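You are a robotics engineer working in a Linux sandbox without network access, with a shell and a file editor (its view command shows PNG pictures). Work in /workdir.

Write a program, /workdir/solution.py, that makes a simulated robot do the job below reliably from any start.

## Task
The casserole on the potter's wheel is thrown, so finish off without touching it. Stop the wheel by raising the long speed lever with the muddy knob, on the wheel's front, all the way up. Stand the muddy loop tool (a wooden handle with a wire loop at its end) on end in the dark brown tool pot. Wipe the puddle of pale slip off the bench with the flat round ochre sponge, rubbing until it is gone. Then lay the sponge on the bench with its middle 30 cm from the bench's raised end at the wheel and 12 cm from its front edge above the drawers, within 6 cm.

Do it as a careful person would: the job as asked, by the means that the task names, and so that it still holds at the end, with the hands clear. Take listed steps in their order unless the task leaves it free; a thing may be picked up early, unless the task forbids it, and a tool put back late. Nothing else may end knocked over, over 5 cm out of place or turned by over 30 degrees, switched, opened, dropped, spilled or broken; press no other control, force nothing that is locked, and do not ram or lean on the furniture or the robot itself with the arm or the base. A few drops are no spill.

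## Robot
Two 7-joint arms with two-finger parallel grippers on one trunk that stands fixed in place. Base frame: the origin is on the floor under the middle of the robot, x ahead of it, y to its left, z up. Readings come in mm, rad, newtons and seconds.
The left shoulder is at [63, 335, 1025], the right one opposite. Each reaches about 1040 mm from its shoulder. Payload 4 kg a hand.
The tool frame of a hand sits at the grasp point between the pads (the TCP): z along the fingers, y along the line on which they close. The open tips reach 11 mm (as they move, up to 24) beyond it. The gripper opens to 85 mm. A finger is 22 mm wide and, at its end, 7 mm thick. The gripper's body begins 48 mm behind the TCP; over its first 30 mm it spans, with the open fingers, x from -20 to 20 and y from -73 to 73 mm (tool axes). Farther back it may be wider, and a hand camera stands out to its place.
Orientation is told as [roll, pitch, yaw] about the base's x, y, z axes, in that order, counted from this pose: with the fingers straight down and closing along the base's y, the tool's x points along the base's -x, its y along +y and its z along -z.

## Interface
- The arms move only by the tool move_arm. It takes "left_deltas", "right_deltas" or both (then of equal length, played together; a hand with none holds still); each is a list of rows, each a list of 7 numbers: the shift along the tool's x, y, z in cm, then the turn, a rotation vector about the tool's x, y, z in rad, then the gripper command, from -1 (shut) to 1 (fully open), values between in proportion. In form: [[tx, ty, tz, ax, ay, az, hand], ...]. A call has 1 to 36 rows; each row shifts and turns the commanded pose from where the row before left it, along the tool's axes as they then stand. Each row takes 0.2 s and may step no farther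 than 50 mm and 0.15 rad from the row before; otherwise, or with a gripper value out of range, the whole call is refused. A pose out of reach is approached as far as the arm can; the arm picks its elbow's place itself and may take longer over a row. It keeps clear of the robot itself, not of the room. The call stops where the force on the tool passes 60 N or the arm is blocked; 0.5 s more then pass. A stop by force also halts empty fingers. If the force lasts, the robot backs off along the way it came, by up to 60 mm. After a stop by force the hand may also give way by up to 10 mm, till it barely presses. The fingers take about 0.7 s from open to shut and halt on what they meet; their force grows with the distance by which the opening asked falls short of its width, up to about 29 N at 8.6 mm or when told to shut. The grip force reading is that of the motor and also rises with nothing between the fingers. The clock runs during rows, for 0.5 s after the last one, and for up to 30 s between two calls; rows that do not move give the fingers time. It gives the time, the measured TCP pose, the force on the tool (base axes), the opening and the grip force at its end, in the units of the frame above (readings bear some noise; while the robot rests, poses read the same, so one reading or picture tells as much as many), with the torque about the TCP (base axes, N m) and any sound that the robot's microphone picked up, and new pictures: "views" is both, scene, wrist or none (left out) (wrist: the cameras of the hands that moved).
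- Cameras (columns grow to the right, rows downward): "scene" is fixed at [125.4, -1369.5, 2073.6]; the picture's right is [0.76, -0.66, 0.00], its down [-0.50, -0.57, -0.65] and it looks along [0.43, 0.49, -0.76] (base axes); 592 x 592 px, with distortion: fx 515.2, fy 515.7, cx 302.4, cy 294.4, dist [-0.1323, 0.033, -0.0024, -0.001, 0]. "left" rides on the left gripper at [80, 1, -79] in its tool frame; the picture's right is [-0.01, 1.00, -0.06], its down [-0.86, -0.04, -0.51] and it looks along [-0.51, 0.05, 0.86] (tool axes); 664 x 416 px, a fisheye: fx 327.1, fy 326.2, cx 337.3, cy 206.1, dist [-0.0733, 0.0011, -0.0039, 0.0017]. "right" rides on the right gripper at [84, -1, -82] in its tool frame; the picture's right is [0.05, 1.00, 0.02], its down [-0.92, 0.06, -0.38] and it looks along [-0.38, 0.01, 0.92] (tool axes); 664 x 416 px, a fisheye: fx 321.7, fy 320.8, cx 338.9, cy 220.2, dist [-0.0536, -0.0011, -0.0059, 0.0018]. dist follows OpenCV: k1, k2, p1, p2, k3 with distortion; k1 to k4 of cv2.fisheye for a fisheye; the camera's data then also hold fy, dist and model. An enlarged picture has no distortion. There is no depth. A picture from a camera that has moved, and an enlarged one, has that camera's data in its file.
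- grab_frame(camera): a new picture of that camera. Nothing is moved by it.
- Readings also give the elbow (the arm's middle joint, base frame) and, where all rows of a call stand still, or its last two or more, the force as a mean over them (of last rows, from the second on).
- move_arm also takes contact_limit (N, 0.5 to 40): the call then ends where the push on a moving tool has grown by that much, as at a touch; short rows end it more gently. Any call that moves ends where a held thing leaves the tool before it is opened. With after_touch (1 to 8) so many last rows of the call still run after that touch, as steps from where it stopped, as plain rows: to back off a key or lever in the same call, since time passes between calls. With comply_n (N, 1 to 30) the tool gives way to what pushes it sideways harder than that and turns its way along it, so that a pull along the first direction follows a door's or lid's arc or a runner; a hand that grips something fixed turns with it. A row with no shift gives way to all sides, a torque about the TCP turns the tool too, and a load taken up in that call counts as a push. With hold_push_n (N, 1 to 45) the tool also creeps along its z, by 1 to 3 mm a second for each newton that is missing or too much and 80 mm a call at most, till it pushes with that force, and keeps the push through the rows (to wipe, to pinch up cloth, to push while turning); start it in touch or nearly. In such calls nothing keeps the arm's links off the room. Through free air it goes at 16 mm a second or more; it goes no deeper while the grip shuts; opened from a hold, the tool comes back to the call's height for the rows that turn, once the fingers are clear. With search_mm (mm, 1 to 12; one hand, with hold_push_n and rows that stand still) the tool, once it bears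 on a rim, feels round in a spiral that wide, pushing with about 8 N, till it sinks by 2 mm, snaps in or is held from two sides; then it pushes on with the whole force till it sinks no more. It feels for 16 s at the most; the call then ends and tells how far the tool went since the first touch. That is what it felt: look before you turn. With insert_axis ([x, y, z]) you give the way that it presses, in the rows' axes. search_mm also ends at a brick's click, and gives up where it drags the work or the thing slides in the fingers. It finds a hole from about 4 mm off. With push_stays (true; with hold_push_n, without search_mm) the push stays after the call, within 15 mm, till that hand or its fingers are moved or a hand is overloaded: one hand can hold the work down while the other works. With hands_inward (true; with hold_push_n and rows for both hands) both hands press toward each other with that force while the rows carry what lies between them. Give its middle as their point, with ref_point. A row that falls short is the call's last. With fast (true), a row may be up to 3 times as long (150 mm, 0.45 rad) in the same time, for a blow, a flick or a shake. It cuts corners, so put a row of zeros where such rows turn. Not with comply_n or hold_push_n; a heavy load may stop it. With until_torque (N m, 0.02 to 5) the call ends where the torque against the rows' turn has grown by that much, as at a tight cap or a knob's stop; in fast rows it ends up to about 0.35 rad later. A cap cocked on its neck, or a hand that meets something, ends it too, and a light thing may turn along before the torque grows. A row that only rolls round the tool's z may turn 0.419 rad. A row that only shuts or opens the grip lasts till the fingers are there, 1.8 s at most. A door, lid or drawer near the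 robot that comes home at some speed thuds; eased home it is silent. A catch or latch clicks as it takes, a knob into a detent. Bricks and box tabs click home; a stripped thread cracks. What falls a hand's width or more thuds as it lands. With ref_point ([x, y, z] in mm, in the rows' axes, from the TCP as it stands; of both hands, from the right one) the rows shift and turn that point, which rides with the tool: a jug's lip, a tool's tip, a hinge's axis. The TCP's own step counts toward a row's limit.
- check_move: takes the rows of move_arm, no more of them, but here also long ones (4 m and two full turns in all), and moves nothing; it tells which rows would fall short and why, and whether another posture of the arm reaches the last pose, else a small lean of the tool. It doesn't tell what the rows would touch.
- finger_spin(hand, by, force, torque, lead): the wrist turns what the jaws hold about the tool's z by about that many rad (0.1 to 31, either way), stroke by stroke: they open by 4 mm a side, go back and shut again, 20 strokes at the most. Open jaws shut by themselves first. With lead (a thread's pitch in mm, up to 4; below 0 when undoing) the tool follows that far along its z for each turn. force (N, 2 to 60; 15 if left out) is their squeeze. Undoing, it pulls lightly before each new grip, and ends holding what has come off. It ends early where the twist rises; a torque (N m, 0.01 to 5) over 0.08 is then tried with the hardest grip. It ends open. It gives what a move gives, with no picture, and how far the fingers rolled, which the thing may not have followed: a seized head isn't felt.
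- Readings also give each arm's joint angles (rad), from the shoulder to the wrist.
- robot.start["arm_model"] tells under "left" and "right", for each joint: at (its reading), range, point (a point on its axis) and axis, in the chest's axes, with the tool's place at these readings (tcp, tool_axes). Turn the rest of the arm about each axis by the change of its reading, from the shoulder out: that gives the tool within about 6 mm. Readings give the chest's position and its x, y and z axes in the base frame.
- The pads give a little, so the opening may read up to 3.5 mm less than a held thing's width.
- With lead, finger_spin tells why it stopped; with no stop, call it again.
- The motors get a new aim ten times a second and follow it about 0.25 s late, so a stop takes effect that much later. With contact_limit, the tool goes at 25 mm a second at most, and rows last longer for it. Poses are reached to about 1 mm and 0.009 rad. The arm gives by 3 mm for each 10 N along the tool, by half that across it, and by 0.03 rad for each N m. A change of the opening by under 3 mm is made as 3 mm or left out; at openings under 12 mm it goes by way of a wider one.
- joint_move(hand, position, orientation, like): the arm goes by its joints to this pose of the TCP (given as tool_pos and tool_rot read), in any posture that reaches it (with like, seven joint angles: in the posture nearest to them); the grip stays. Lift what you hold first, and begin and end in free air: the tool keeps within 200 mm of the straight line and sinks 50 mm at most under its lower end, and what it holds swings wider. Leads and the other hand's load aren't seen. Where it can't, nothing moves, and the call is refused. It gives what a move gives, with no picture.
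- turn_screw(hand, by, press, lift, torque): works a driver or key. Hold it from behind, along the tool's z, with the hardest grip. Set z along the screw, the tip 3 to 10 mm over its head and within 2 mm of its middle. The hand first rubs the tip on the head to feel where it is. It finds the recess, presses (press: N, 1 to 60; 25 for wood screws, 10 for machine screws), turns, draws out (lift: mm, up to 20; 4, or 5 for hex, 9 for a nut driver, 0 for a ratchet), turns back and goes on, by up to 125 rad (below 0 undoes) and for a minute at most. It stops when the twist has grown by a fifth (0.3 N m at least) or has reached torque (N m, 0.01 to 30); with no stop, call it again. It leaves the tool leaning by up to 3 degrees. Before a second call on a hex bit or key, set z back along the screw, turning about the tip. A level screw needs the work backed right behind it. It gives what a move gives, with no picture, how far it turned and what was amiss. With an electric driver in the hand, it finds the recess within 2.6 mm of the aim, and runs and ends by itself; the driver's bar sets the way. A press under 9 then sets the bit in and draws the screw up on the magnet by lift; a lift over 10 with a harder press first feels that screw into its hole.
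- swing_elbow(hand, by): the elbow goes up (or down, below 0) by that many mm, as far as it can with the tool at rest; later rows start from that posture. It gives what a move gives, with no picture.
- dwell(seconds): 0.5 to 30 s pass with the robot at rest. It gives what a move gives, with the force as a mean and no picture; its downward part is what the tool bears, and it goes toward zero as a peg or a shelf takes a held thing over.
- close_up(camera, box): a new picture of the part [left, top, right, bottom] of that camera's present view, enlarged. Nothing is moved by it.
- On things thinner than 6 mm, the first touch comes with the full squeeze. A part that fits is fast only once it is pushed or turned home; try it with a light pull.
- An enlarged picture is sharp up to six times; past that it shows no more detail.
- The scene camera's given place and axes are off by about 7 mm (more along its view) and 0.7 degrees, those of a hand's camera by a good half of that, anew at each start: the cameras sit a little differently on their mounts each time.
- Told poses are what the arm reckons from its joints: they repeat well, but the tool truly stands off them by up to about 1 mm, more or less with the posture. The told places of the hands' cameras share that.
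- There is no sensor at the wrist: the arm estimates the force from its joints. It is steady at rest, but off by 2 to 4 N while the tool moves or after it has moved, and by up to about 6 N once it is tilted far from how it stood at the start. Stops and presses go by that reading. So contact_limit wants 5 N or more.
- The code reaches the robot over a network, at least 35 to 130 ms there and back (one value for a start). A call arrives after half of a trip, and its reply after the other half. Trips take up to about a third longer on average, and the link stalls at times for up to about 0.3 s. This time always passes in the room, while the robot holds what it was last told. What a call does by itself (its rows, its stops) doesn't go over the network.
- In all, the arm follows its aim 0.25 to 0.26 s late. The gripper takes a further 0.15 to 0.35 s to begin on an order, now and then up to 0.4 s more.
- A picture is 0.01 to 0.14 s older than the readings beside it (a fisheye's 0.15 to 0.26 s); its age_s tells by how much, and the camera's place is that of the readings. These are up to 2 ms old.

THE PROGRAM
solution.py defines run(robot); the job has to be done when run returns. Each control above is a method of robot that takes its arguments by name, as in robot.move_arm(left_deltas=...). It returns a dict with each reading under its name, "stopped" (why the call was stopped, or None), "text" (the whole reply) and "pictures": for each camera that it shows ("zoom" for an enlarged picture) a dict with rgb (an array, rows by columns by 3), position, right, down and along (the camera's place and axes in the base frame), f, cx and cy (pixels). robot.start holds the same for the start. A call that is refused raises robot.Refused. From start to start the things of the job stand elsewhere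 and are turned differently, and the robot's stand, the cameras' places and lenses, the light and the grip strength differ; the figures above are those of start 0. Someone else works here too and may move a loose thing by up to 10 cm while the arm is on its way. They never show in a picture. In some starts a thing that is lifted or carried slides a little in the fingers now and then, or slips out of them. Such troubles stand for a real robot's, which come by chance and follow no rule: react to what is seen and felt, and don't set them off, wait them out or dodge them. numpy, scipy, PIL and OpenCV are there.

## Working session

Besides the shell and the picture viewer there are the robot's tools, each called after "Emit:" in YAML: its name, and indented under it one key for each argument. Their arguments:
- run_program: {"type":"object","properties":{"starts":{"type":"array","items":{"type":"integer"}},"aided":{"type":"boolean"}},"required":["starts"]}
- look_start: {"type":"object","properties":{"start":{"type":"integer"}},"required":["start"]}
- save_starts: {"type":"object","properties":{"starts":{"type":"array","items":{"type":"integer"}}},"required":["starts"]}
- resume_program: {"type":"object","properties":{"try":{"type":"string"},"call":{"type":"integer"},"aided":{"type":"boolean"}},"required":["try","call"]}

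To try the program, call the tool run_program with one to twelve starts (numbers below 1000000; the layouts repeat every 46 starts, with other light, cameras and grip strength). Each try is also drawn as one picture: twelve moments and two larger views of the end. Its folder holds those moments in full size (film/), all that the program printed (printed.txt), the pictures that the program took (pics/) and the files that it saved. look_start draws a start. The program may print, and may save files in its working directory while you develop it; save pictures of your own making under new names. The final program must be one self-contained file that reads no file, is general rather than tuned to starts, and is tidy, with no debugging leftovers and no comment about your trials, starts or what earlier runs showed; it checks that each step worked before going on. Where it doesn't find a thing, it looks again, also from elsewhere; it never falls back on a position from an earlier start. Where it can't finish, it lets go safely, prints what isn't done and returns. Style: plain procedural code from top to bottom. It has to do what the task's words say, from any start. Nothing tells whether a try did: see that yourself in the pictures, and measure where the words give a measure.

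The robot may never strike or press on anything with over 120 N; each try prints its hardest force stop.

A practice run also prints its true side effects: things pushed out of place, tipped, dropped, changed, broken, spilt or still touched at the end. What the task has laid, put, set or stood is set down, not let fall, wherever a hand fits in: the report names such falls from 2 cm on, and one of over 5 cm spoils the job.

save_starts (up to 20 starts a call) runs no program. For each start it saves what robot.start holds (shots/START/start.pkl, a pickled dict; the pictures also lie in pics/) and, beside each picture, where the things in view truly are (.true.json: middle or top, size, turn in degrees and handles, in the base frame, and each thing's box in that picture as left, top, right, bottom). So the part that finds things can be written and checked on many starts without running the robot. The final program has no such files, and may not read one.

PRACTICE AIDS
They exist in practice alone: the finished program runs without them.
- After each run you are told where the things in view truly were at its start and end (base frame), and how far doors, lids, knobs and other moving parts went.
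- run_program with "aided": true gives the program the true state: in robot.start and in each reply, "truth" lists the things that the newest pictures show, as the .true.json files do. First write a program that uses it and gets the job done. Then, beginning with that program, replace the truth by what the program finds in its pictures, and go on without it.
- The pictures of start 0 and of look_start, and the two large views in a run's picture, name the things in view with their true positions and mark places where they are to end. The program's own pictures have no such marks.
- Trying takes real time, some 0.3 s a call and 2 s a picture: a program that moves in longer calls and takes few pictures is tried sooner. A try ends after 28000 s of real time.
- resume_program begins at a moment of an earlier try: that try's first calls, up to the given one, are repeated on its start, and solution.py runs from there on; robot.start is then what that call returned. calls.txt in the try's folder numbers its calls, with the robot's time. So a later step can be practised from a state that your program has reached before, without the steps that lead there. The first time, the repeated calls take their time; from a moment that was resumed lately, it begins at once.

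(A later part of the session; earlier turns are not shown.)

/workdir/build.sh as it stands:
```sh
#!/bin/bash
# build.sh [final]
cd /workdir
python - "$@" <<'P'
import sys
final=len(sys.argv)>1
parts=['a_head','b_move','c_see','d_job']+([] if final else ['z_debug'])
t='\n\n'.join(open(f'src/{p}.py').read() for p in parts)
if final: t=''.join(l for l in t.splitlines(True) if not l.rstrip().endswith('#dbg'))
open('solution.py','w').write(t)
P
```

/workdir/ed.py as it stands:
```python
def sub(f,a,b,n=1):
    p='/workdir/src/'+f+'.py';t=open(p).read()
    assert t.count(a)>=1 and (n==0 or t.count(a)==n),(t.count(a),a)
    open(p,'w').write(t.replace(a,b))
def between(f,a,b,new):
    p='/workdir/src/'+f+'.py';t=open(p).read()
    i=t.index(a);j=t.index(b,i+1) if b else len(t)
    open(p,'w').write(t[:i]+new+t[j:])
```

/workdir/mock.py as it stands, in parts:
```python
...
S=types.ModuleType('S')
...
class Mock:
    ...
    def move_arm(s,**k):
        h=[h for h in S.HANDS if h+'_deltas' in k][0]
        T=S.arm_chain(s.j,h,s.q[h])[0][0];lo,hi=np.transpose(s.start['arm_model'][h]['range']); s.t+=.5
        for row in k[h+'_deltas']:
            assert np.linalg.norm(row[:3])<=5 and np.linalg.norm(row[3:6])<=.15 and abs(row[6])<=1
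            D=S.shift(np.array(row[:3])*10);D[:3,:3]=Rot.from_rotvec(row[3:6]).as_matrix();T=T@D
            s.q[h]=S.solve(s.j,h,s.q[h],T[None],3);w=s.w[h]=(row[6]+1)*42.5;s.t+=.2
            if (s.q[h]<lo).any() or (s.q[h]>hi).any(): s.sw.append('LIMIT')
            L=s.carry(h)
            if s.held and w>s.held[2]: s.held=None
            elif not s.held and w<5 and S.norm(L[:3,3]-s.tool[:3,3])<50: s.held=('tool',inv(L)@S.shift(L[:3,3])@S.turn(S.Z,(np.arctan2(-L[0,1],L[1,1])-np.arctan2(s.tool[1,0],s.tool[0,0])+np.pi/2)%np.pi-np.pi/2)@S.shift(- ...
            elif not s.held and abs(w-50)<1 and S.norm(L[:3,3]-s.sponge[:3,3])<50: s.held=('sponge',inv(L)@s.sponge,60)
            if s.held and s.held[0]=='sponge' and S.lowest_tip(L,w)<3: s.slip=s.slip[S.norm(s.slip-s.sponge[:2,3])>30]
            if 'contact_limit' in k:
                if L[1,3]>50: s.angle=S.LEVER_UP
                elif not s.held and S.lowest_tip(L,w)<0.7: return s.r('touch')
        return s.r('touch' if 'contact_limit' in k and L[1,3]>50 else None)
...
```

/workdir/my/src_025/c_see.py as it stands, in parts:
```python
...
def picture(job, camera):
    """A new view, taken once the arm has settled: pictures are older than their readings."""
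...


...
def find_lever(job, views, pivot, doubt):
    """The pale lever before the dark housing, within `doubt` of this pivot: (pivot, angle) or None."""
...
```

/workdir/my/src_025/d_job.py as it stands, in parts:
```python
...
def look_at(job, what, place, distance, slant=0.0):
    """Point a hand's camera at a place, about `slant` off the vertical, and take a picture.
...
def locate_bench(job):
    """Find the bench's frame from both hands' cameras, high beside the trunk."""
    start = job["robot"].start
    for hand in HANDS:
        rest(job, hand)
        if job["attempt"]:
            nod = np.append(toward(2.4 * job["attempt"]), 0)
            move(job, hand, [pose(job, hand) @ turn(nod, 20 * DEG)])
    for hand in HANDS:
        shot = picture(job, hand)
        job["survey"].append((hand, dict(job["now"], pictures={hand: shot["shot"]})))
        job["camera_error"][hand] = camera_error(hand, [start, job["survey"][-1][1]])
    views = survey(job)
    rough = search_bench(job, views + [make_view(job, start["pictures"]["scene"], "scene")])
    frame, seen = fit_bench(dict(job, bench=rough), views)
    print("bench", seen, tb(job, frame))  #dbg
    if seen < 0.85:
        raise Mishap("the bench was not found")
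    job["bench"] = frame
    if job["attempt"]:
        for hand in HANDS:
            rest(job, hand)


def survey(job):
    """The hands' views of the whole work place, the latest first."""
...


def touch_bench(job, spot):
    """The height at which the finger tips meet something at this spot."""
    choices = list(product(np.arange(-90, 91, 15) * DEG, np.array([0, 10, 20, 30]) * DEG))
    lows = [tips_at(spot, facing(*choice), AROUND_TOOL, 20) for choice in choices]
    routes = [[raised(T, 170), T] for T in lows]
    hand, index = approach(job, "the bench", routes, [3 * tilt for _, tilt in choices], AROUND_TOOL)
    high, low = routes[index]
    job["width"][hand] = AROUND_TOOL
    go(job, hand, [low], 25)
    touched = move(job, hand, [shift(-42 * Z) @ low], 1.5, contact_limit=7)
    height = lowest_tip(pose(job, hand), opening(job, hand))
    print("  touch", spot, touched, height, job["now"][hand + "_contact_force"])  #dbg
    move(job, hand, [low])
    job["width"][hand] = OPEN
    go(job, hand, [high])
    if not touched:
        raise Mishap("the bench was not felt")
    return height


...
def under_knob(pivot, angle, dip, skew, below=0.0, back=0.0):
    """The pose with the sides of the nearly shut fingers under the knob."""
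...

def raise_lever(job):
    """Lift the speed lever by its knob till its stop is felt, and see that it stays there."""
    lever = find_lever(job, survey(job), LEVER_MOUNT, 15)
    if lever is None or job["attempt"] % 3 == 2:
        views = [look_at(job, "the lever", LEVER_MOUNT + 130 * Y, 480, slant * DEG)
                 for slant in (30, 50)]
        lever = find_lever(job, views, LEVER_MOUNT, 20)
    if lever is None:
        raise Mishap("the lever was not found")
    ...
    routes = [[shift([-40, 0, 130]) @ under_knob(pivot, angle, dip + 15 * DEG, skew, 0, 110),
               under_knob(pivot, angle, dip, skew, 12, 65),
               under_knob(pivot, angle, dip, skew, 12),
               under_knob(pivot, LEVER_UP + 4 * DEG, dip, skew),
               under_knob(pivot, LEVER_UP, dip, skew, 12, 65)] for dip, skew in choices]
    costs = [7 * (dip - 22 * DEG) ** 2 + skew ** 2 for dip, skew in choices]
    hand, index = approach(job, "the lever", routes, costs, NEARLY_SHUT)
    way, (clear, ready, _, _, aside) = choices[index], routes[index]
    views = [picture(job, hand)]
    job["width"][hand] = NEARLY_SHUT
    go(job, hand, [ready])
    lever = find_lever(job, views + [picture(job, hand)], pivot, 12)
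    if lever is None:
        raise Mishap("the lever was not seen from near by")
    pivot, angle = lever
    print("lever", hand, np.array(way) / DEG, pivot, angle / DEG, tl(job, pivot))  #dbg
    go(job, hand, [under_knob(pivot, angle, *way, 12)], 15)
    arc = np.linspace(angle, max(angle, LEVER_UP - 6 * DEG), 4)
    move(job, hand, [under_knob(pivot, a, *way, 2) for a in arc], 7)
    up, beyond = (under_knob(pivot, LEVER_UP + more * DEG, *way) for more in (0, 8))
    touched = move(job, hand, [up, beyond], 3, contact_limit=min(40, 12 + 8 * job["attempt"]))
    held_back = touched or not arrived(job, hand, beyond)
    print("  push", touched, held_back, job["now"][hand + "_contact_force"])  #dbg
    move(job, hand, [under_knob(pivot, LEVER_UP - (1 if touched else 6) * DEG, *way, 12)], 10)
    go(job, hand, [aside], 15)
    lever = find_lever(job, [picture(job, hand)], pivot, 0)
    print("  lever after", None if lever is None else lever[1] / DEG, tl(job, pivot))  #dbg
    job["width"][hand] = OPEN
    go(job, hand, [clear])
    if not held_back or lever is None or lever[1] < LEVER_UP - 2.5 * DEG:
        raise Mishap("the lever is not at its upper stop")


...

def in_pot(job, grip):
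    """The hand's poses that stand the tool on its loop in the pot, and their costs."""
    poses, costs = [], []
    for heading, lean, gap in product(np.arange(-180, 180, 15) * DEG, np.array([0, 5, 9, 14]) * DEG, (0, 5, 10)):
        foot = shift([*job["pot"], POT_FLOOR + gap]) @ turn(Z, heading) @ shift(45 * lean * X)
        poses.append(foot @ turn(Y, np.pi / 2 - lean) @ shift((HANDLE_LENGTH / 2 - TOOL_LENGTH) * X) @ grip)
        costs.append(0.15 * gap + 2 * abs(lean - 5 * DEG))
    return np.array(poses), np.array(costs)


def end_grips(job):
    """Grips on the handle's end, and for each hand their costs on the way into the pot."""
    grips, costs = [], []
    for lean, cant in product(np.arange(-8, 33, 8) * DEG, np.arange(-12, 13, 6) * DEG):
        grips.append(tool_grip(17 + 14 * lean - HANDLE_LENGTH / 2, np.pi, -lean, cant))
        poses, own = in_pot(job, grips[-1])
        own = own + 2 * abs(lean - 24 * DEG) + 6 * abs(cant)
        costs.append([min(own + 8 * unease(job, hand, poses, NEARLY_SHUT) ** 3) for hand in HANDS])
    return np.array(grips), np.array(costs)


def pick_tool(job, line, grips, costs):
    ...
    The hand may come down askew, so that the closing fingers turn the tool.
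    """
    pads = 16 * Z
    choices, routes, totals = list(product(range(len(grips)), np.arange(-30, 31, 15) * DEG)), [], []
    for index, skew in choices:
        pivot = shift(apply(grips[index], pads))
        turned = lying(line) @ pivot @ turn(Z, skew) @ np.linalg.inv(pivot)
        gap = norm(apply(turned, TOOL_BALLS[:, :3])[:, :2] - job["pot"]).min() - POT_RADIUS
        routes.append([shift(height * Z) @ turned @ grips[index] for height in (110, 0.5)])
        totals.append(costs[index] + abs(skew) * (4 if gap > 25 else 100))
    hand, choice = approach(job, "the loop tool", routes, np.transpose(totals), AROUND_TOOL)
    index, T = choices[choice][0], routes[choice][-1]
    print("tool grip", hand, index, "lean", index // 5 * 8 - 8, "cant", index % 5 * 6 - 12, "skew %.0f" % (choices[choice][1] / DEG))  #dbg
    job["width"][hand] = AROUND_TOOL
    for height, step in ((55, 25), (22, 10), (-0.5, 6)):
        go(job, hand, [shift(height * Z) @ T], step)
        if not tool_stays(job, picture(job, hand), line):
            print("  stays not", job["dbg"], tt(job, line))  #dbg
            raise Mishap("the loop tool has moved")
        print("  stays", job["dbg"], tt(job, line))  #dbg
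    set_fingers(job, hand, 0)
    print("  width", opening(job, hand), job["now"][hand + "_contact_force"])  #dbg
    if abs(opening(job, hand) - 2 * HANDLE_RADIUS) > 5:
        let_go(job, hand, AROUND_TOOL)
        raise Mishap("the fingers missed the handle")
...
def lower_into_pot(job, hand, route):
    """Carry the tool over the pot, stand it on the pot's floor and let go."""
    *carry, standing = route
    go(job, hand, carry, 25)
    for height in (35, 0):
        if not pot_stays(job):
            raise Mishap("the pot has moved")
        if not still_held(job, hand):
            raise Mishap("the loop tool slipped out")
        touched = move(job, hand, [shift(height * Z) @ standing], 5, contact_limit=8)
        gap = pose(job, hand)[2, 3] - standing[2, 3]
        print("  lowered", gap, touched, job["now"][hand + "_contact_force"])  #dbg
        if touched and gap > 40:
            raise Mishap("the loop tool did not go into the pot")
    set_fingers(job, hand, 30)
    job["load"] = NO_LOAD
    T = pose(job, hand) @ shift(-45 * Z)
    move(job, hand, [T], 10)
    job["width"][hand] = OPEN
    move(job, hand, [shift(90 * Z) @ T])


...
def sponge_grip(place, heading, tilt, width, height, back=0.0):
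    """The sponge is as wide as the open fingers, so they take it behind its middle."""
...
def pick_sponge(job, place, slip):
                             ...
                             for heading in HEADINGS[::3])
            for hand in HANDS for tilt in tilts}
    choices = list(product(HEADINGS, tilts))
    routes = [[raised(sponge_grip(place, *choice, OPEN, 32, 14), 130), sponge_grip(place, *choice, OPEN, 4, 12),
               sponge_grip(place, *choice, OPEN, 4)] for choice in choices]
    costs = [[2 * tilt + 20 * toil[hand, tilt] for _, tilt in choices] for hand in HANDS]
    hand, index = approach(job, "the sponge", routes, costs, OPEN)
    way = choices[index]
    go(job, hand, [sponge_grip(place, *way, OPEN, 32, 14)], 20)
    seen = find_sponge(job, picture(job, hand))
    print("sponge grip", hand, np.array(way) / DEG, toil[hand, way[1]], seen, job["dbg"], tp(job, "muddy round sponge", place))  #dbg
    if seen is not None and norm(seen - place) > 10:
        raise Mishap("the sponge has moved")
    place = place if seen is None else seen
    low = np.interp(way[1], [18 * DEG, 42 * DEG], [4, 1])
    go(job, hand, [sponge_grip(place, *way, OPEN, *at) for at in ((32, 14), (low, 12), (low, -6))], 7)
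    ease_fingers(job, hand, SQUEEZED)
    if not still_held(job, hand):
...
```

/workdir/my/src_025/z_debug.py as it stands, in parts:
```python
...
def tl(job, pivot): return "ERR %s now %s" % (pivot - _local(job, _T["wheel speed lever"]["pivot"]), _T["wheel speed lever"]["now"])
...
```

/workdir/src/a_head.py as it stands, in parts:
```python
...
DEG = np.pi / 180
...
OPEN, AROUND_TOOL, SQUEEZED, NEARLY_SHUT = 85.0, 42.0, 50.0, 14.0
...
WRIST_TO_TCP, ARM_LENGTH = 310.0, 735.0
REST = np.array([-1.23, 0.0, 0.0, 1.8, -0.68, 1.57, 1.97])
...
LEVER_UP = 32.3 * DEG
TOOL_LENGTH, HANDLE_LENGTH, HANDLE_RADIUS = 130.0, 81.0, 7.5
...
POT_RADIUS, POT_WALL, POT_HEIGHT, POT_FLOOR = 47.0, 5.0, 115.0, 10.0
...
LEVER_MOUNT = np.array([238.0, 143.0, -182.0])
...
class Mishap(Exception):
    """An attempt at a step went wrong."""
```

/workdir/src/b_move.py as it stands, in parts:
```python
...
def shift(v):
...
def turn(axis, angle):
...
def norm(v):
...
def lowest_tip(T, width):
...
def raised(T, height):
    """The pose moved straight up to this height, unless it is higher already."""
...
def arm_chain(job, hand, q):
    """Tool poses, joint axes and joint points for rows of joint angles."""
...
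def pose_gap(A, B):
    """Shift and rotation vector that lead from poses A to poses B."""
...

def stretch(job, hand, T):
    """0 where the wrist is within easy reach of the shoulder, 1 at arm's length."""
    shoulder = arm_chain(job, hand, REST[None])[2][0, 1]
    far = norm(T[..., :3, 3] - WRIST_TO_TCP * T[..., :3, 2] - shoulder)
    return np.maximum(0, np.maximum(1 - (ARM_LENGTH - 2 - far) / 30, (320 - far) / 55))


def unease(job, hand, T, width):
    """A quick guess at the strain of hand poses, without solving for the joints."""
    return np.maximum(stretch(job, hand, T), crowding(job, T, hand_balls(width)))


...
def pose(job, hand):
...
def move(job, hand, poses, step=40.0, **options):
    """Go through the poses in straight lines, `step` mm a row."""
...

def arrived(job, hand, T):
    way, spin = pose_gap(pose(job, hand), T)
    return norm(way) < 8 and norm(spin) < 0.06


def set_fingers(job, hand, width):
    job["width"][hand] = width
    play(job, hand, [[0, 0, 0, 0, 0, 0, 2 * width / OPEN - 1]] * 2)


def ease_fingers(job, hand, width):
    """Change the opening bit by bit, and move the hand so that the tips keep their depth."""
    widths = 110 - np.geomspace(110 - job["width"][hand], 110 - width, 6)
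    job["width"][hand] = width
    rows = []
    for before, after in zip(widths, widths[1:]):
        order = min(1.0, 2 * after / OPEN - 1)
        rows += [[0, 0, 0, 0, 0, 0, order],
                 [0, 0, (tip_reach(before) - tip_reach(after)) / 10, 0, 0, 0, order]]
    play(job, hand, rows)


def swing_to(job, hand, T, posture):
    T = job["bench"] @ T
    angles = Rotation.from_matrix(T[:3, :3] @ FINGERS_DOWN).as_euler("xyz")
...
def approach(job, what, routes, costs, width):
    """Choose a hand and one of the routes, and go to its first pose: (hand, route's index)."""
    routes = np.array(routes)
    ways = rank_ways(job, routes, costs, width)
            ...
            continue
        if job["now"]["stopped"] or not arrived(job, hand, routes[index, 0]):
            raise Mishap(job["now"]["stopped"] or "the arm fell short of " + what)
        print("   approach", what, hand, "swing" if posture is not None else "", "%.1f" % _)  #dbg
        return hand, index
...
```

```bash
cd /workdir && python - <<'E'
from ed import *
between('b_move','def go(','def set_fingers(','''def arrived(job, hand, T):
    way, spin = pose_gap(pose(job, hand), T)
    return norm(way) < 8 and norm(spin) < 0.06


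def check_arrival(job, hand, T):
    """Each time that a hand is stopped or falls short again, the other one gains in favour."""
    if job["now"]["stopped"] or not arrived(job, hand, T):
        job["handicap"][hand] += job["attempt"]
        raise Mishap(job["now"]["stopped"] or "the arm fell short")


def go(job, hand, poses, step=40.0, **options):
    """A move that is to meet nothing and lose nothing."""
    move(job, hand, poses, step, **options)
    check_arrival(job, hand, poses[-1])


def creep(job, hand, poses):
    """The same close to loose things, which may have been moved: slow, and ended by a touch."""
    go(job, hand, poses, 5, contact_limit=15)


''')
sub('b_move','''        if job["now"]["stopped"] or not arrived(job, hand, routes[index, 0]):
            raise Mishap(job["now"]["stopped"] or "the arm fell short of " + what)
''','''        check_arrival(job, hand, routes[index, 0])
''')
sub('d_job','if seen < 0.85:','if seen < 0.78:')
sub('d_job','''    go(job, hand, [low], 25)
''','''    creep(job, hand, [low])
''')
between('d_job','def raise_lever(','    views = [picture(job, hand)]','''def lever_route(pivot, angle, dip, skew):
    """Down before the wheel, in under the knob, up with it, and out again."""
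    lookout = shift([-10, 0, 130]) @ under_knob(pivot, angle, dip + 15 * DEG, skew, 0, 110)
    return [raised(lookout, 170), lookout,
            under_knob(pivot, angle, dip, skew, 12, 65),
            under_knob(pivot, angle, dip, skew, 12),
            under_knob(pivot, LEVER_UP + 4 * DEG, dip, skew),
            under_knob(pivot, LEVER_UP, dip, skew, 12, 65)]


def raise_lever(job):
    """Lift the speed lever by its knob till its stop is felt, and see that it stays there."""
    lever = find_lever(job, survey(job), LEVER_MOUNT, 15)
    if lever is None or job["attempt"] % 3 == 2:
        views = [look_at(job, "the lever", LEVER_MOUNT + 130 * Y, 480, slant * DEG)
                 for slant in (30, 50)]
        lever = find_lever(job, views, LEVER_MOUNT, 20)
    if lever is None:
        raise Mishap("the lever was not found")
    pivot, angle = lever
    print("far lever", pivot, angle / DEG, tl(job, pivot))  #dbg
    choices = list(product(np.array([15, 25, 35, 45, 52, 58]) * DEG, np.arange(-50, 51, 10) * DEG))
    routes = [lever_route(pivot, angle, *choice) for choice in choices]
    costs = [7 * (dip - 22 * DEG) ** 2 + skew ** 2 for dip, skew in choices]
    hand, index = approach(job, "the lever", routes, costs, NEARLY_SHUT)
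    way, (high, lookout, ready, _, _, aside) = choices[index], routes[index]
    go(job, hand, [lookout], 30)
''')
sub('d_job','''    go(job, hand, [clear])
''','''    go(job, hand, [lookout, high], 30)
''')
sub('d_job','''    go(job, hand, [ready])
''','''    go(job, hand, [ready], 25)
''')
between('d_job','def in_pot(','def end_grips(','''def in_pot(job, grip):
    """The hand's poses that stand the tool on its loop in the pot, and their costs.

    The handle leans toward the far side of the rim, and has only a short way to sink against it.
    """
    poses, costs = [], []
    leans = np.array([4, 9, 14]) * DEG
    for heading, lean, gap in product(np.arange(-180, 180, 15) * DEG, leans, (0, 5, 10)):
        floor = shift([*job["pot"], POT_FLOOR + gap]) @ turn(Z, heading)
        foot = shift(((POT_HEIGHT - POT_FLOOR) * lean - 17) * X) @ turn(Y, np.pi / 2 - lean)
        poses.append(floor @ foot @ shift((HANDLE_LENGTH / 2 - TOOL_LENGTH) * X) @ grip)
        costs.append(0.15 * gap + 3 * abs(lean - leans[1]))
    return np.array(poses), np.array(costs)


''')
sub('d_job','''for height in (110, 0.5)])''','''for height in (130, 0.5)])''')
sub('d_job','''    for height, step in ((55, 25), (22, 10), (-0.5, 6)):
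        go(job, hand, [shift(height * Z) @ T], step)
''','''    for height in (55, 22, -0.5):
        creep(job, hand, [shift(height * Z) @ T])
''')
sub('d_job','''        if touched and gap > 40:
''','''        picture(job, hand)  #dbg
        if touched and gap > 40:
''')
sub('d_job','''    go(job, hand, [sponge_grip(place, *way, OPEN, 32, 14)], 20)
''','''    creep(job, hand, [sponge_grip(place, *way, OPEN, 32, 14)])
''')
E
grep -h "  width" runs/025*/out.txt runs/018*/out.txt | head -50; cat mockall.sh; cat my/uniq.txt | tr '\n' ' '
```

```text
  width 15.1 [0.6, 1.8, 3.6]
  width 15.1 [-2.4, -1.2, 0.2]
  width 15.1 [-1.8, 3.4, 1.3]
  width 15.1 [0.5, -2.1, 3.7]
  width 15.3 [0.3, -0.7, 3.0]
  width 15.4 [0.3, 2.1, 1.4]
  width 15.1 [0.3, 1.8, 1.3]
  width 15.2 [0.9, 0.3, 1.0]
  width 15.1 [1.3, 0.1, 2.0]
  width 15.1 [1.2, -0.3, 1.9]
  width 15.2 [0.8, -0.6, 2.7]
  width 15.1 [-1.5, -0.7, 2.3]
  width 15.1 [-0.2, -1.8, 0.1]
  width 15.1 [-0.6, -0.7, 1.9]
  width 15.1 [-1.0, -0.7, 1.8]
  width 15.2 [1.0, -0.7, 3.0]
  width 15.1 [0.3, 1.2, 3.9]
  width 15.1 [-1.3, 4.5, 4.0]
  width 15.6 [-1.5, -2.7, 3.2]
  width 15.3 [0.2, 0.4, 2.9]
  width 15.2 [1.5, -1.4, 1.7]
  width 15.1 [-2.1, 0.3, 0.9]
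# mockall.sh specs...
echo "$@" | tr ' ' '\n' | OMP_NUM_THREADS=1 OPENBLAS_NUM_THREADS=1 xargs -P 2 -n 4 python mock.py > my/mock.txt 2>&1
grep -v "DONE$" my/mock.txt | cut -c1-200; echo "clean: $(grep -c 'DONE$' my/mock.txt) of $#"
0 46 92 1 2 3 4 5 51 97 143 6 52 98 7 8 9 55 10 11 12 58 13 59 14 15 107 16 17 63 109 18 19 20 112 158 21 22 160 23 69 24 25 26 72 27 73 28 166 29 30 76 122 31 77 123 32 33
```

```bash
cd /workdir && (python mock.py -v 58 | cut -c1-120 > my/m1.txt &  python mock.py 193 46; wait; cat my/m1.txt)
```

```text
193 DONE lever 5.1 bench 4.2
46 DONE 1x touch; loop 5.1 loop 5.4
bench 1.0 
far lever [ 238.  143. -182.] 12.3 
   approach the lever left swing 2.0
lever left [ 35. -50.] [ 238.  143. -182.] 12.3 
  push touch touch [0.0, 0.0, 0.0]
  lever after 32.3 
   approach the bench right  0.8
  clutter [0. 0. 0. 0.] 0.7268550076770783
   approach the bench right  0.7
  touch [  60. -480.] touch 0.49998544909098896 [0.0, 0.0, 0.0]
  clutter [   0.    0.    0. 1000.] 0.7268550076770783
   approach the bench right swing 2.6
  touch [  60. -240.] touch 0.49999843164944835 [0.0, 0.0, 0.0]
bench felt 1.0 
   approach the pot right  0.4
  seek the pot [ 262. -389.  115.] right [ 262. -389.  115.] 
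pot [ 262. -389.] False 
  scene pot [ 262. -389.] 
   approach the loop tool right  0.4
  seek the loop tool [ 130 -280    0] right [  34. -359.    0.] 
   approach the loop tool right  0.5
  seek the loop tool [  34. -359.    0.] right [  34. -359.    0.] 
tool [  34. -359.   -0.] 
  scene pot [ 262. -389.] 
   approach the loop tool right  7.7
tool grip right 41 lean 56 cant -6 skew 0
  stays  
  stays  
  stays  
  width 15 [0.0, 0.0, 0.0]
   approach the middle of the bench right  1.8
   approach a place on the bench right  -2.0
The attempt failed: the loop tool had to be laid down for a better grip
   approach the pot right  0.1
  seek the pot [ 262. -389.  115.] right [ 262. -389.  115.] 
pot [ 262. -389.] False 
  scene pot [ 262. -389.] 
   approach the loop tool right  0.5
  seek the loop tool [ 130 -280    0] right [  80. -270.    0.] 
tool [  80. -270.   -0.] 
  scene pot [ 262. -389.] 
   approach the loop tool left  4.9
tool grip left 12 lean 8 cant 0 skew -30
  stays  
  stays  
  stays  
  width 15 [0.0, 0.0, 0.0]
   approach the middle of the bench left  1.6
   approach the pot left  2.3
in pot [  0. 120.  30.] 186 0.8 
  scene pot [ 262. -389.] 
  held? 15 4.0
  lowered 34.99995205777326 None [0.0, 0.0, 0.0]
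  scene pot [ 262. -389.] 
  held? 15 4.0
  lowered -1.4566711584507175e-05 None [0.0, 0.0, 0.0]
   approach the pot right  0.7
  seek the pot [ 262. -389.  115.] right [ 262. -389.  115.] 
pot [ 262. -389.] True 
   approach the puddle right  0.3
  seek the puddle [ 228. -168.    0.] right [ 228. -168.    0.] 
   approach the sponge right  0.2
  seek the sponge [328. -82.   0.] right [328. -82.   0.] 
   approach the sponge right  0.5
sponge grip right [20. 12.] 0.0 [328. -82.]  
  held? 50.0 4.0
   approach the puddle right  0.5
rub 20.0 0.0 12 
  rubbed [0.0, 0.0, 0.0] 
  held? 50.0 4.0
   approach the wiped place right  3.0
  slip left 0 unseen 0 []
   approach a place on the bench right  0.2
   approach the sponge right  0.4
laid [ 122. -294.]  
   approach the wiped place right  0.2
  slip left 0 unseen 0 []
Done.

58 DONE 1x the loop tool had to be laid down for a better grip; loop 7.7 loop 4.9
```

```bash
cd /workdir && python - <<'E'
from ed import *
between('b_move','def stretch(','def unease(','''def stretch(job, hand, T):
    """Near 0 where the wrist is within easy reach, 1 at arm's length or close to the shoulder."""
    shoulder = arm_chain(job, hand, REST[None])[2][0, 1]
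    far = norm(T[..., :3, 3] - WRIST_TO_TCP * T[..., :3, 2] - shoulder)
    return np.max([((far - 520) / 450) ** 2, 1 - (ARM_LENGTH - 2 - far) / 30, (320 - far) / 55], 0)


''')
t=open('mock.py').read()
t=t.replace("elif not s.held and S.lowest_tip(L,w)<0.7:","elif not s.held and k['contact_limit']<9 and S.lowest_tip(L,w)<0.7:")
open('mock.py','w').write(t)
E
(python mock.py -v 58 | grep -E "tool|pot r|pot l|DONE" | cut -c1-120 > my/m1.txt &  python mock.py 46 5; wait; cat my/m1.txt); ./build.sh
```

```text
46 DONE loop 5.5
5 DONE loop 6.9
   approach the pot right  0.4
   approach the loop tool right  0.4
  seek the loop tool [ 130 -280    0] right [  34. -359.    0.] 
   approach the loop tool right  0.6
  seek the loop tool [  34. -359.    0.] right [  34. -359.    0.] 
tool [  34. -359.   -0.] 
   approach the loop tool right  7.8
tool grip right 41 lean 56 cant -6 skew 0
The attempt failed: the loop tool had to be laid down for a better grip
   approach the pot right  0.1
   approach the loop tool right  0.5
  seek the loop tool [ 130 -280    0] right [  80. -140.    0.] 
   approach the loop tool right  0.6
  seek the loop tool [  80. -140.    0.] right [  80. -140.    0.] 
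tool [  80. -140.   -0.] 
   approach the loop tool left  3.3
tool grip left 7 lean 0 cant 0 skew 0
   approach the pot left  3.4
   approach the pot right  0.7
58 DONE 1x the loop tool had to be laid down for a better grip; loop 7.8
```

```bash
cd /workdir && (nohup bash mockall.sh $(cat my/uniq.txt) > my/mockall.out 2>&1 &) ; echo started
```

```text
started
```

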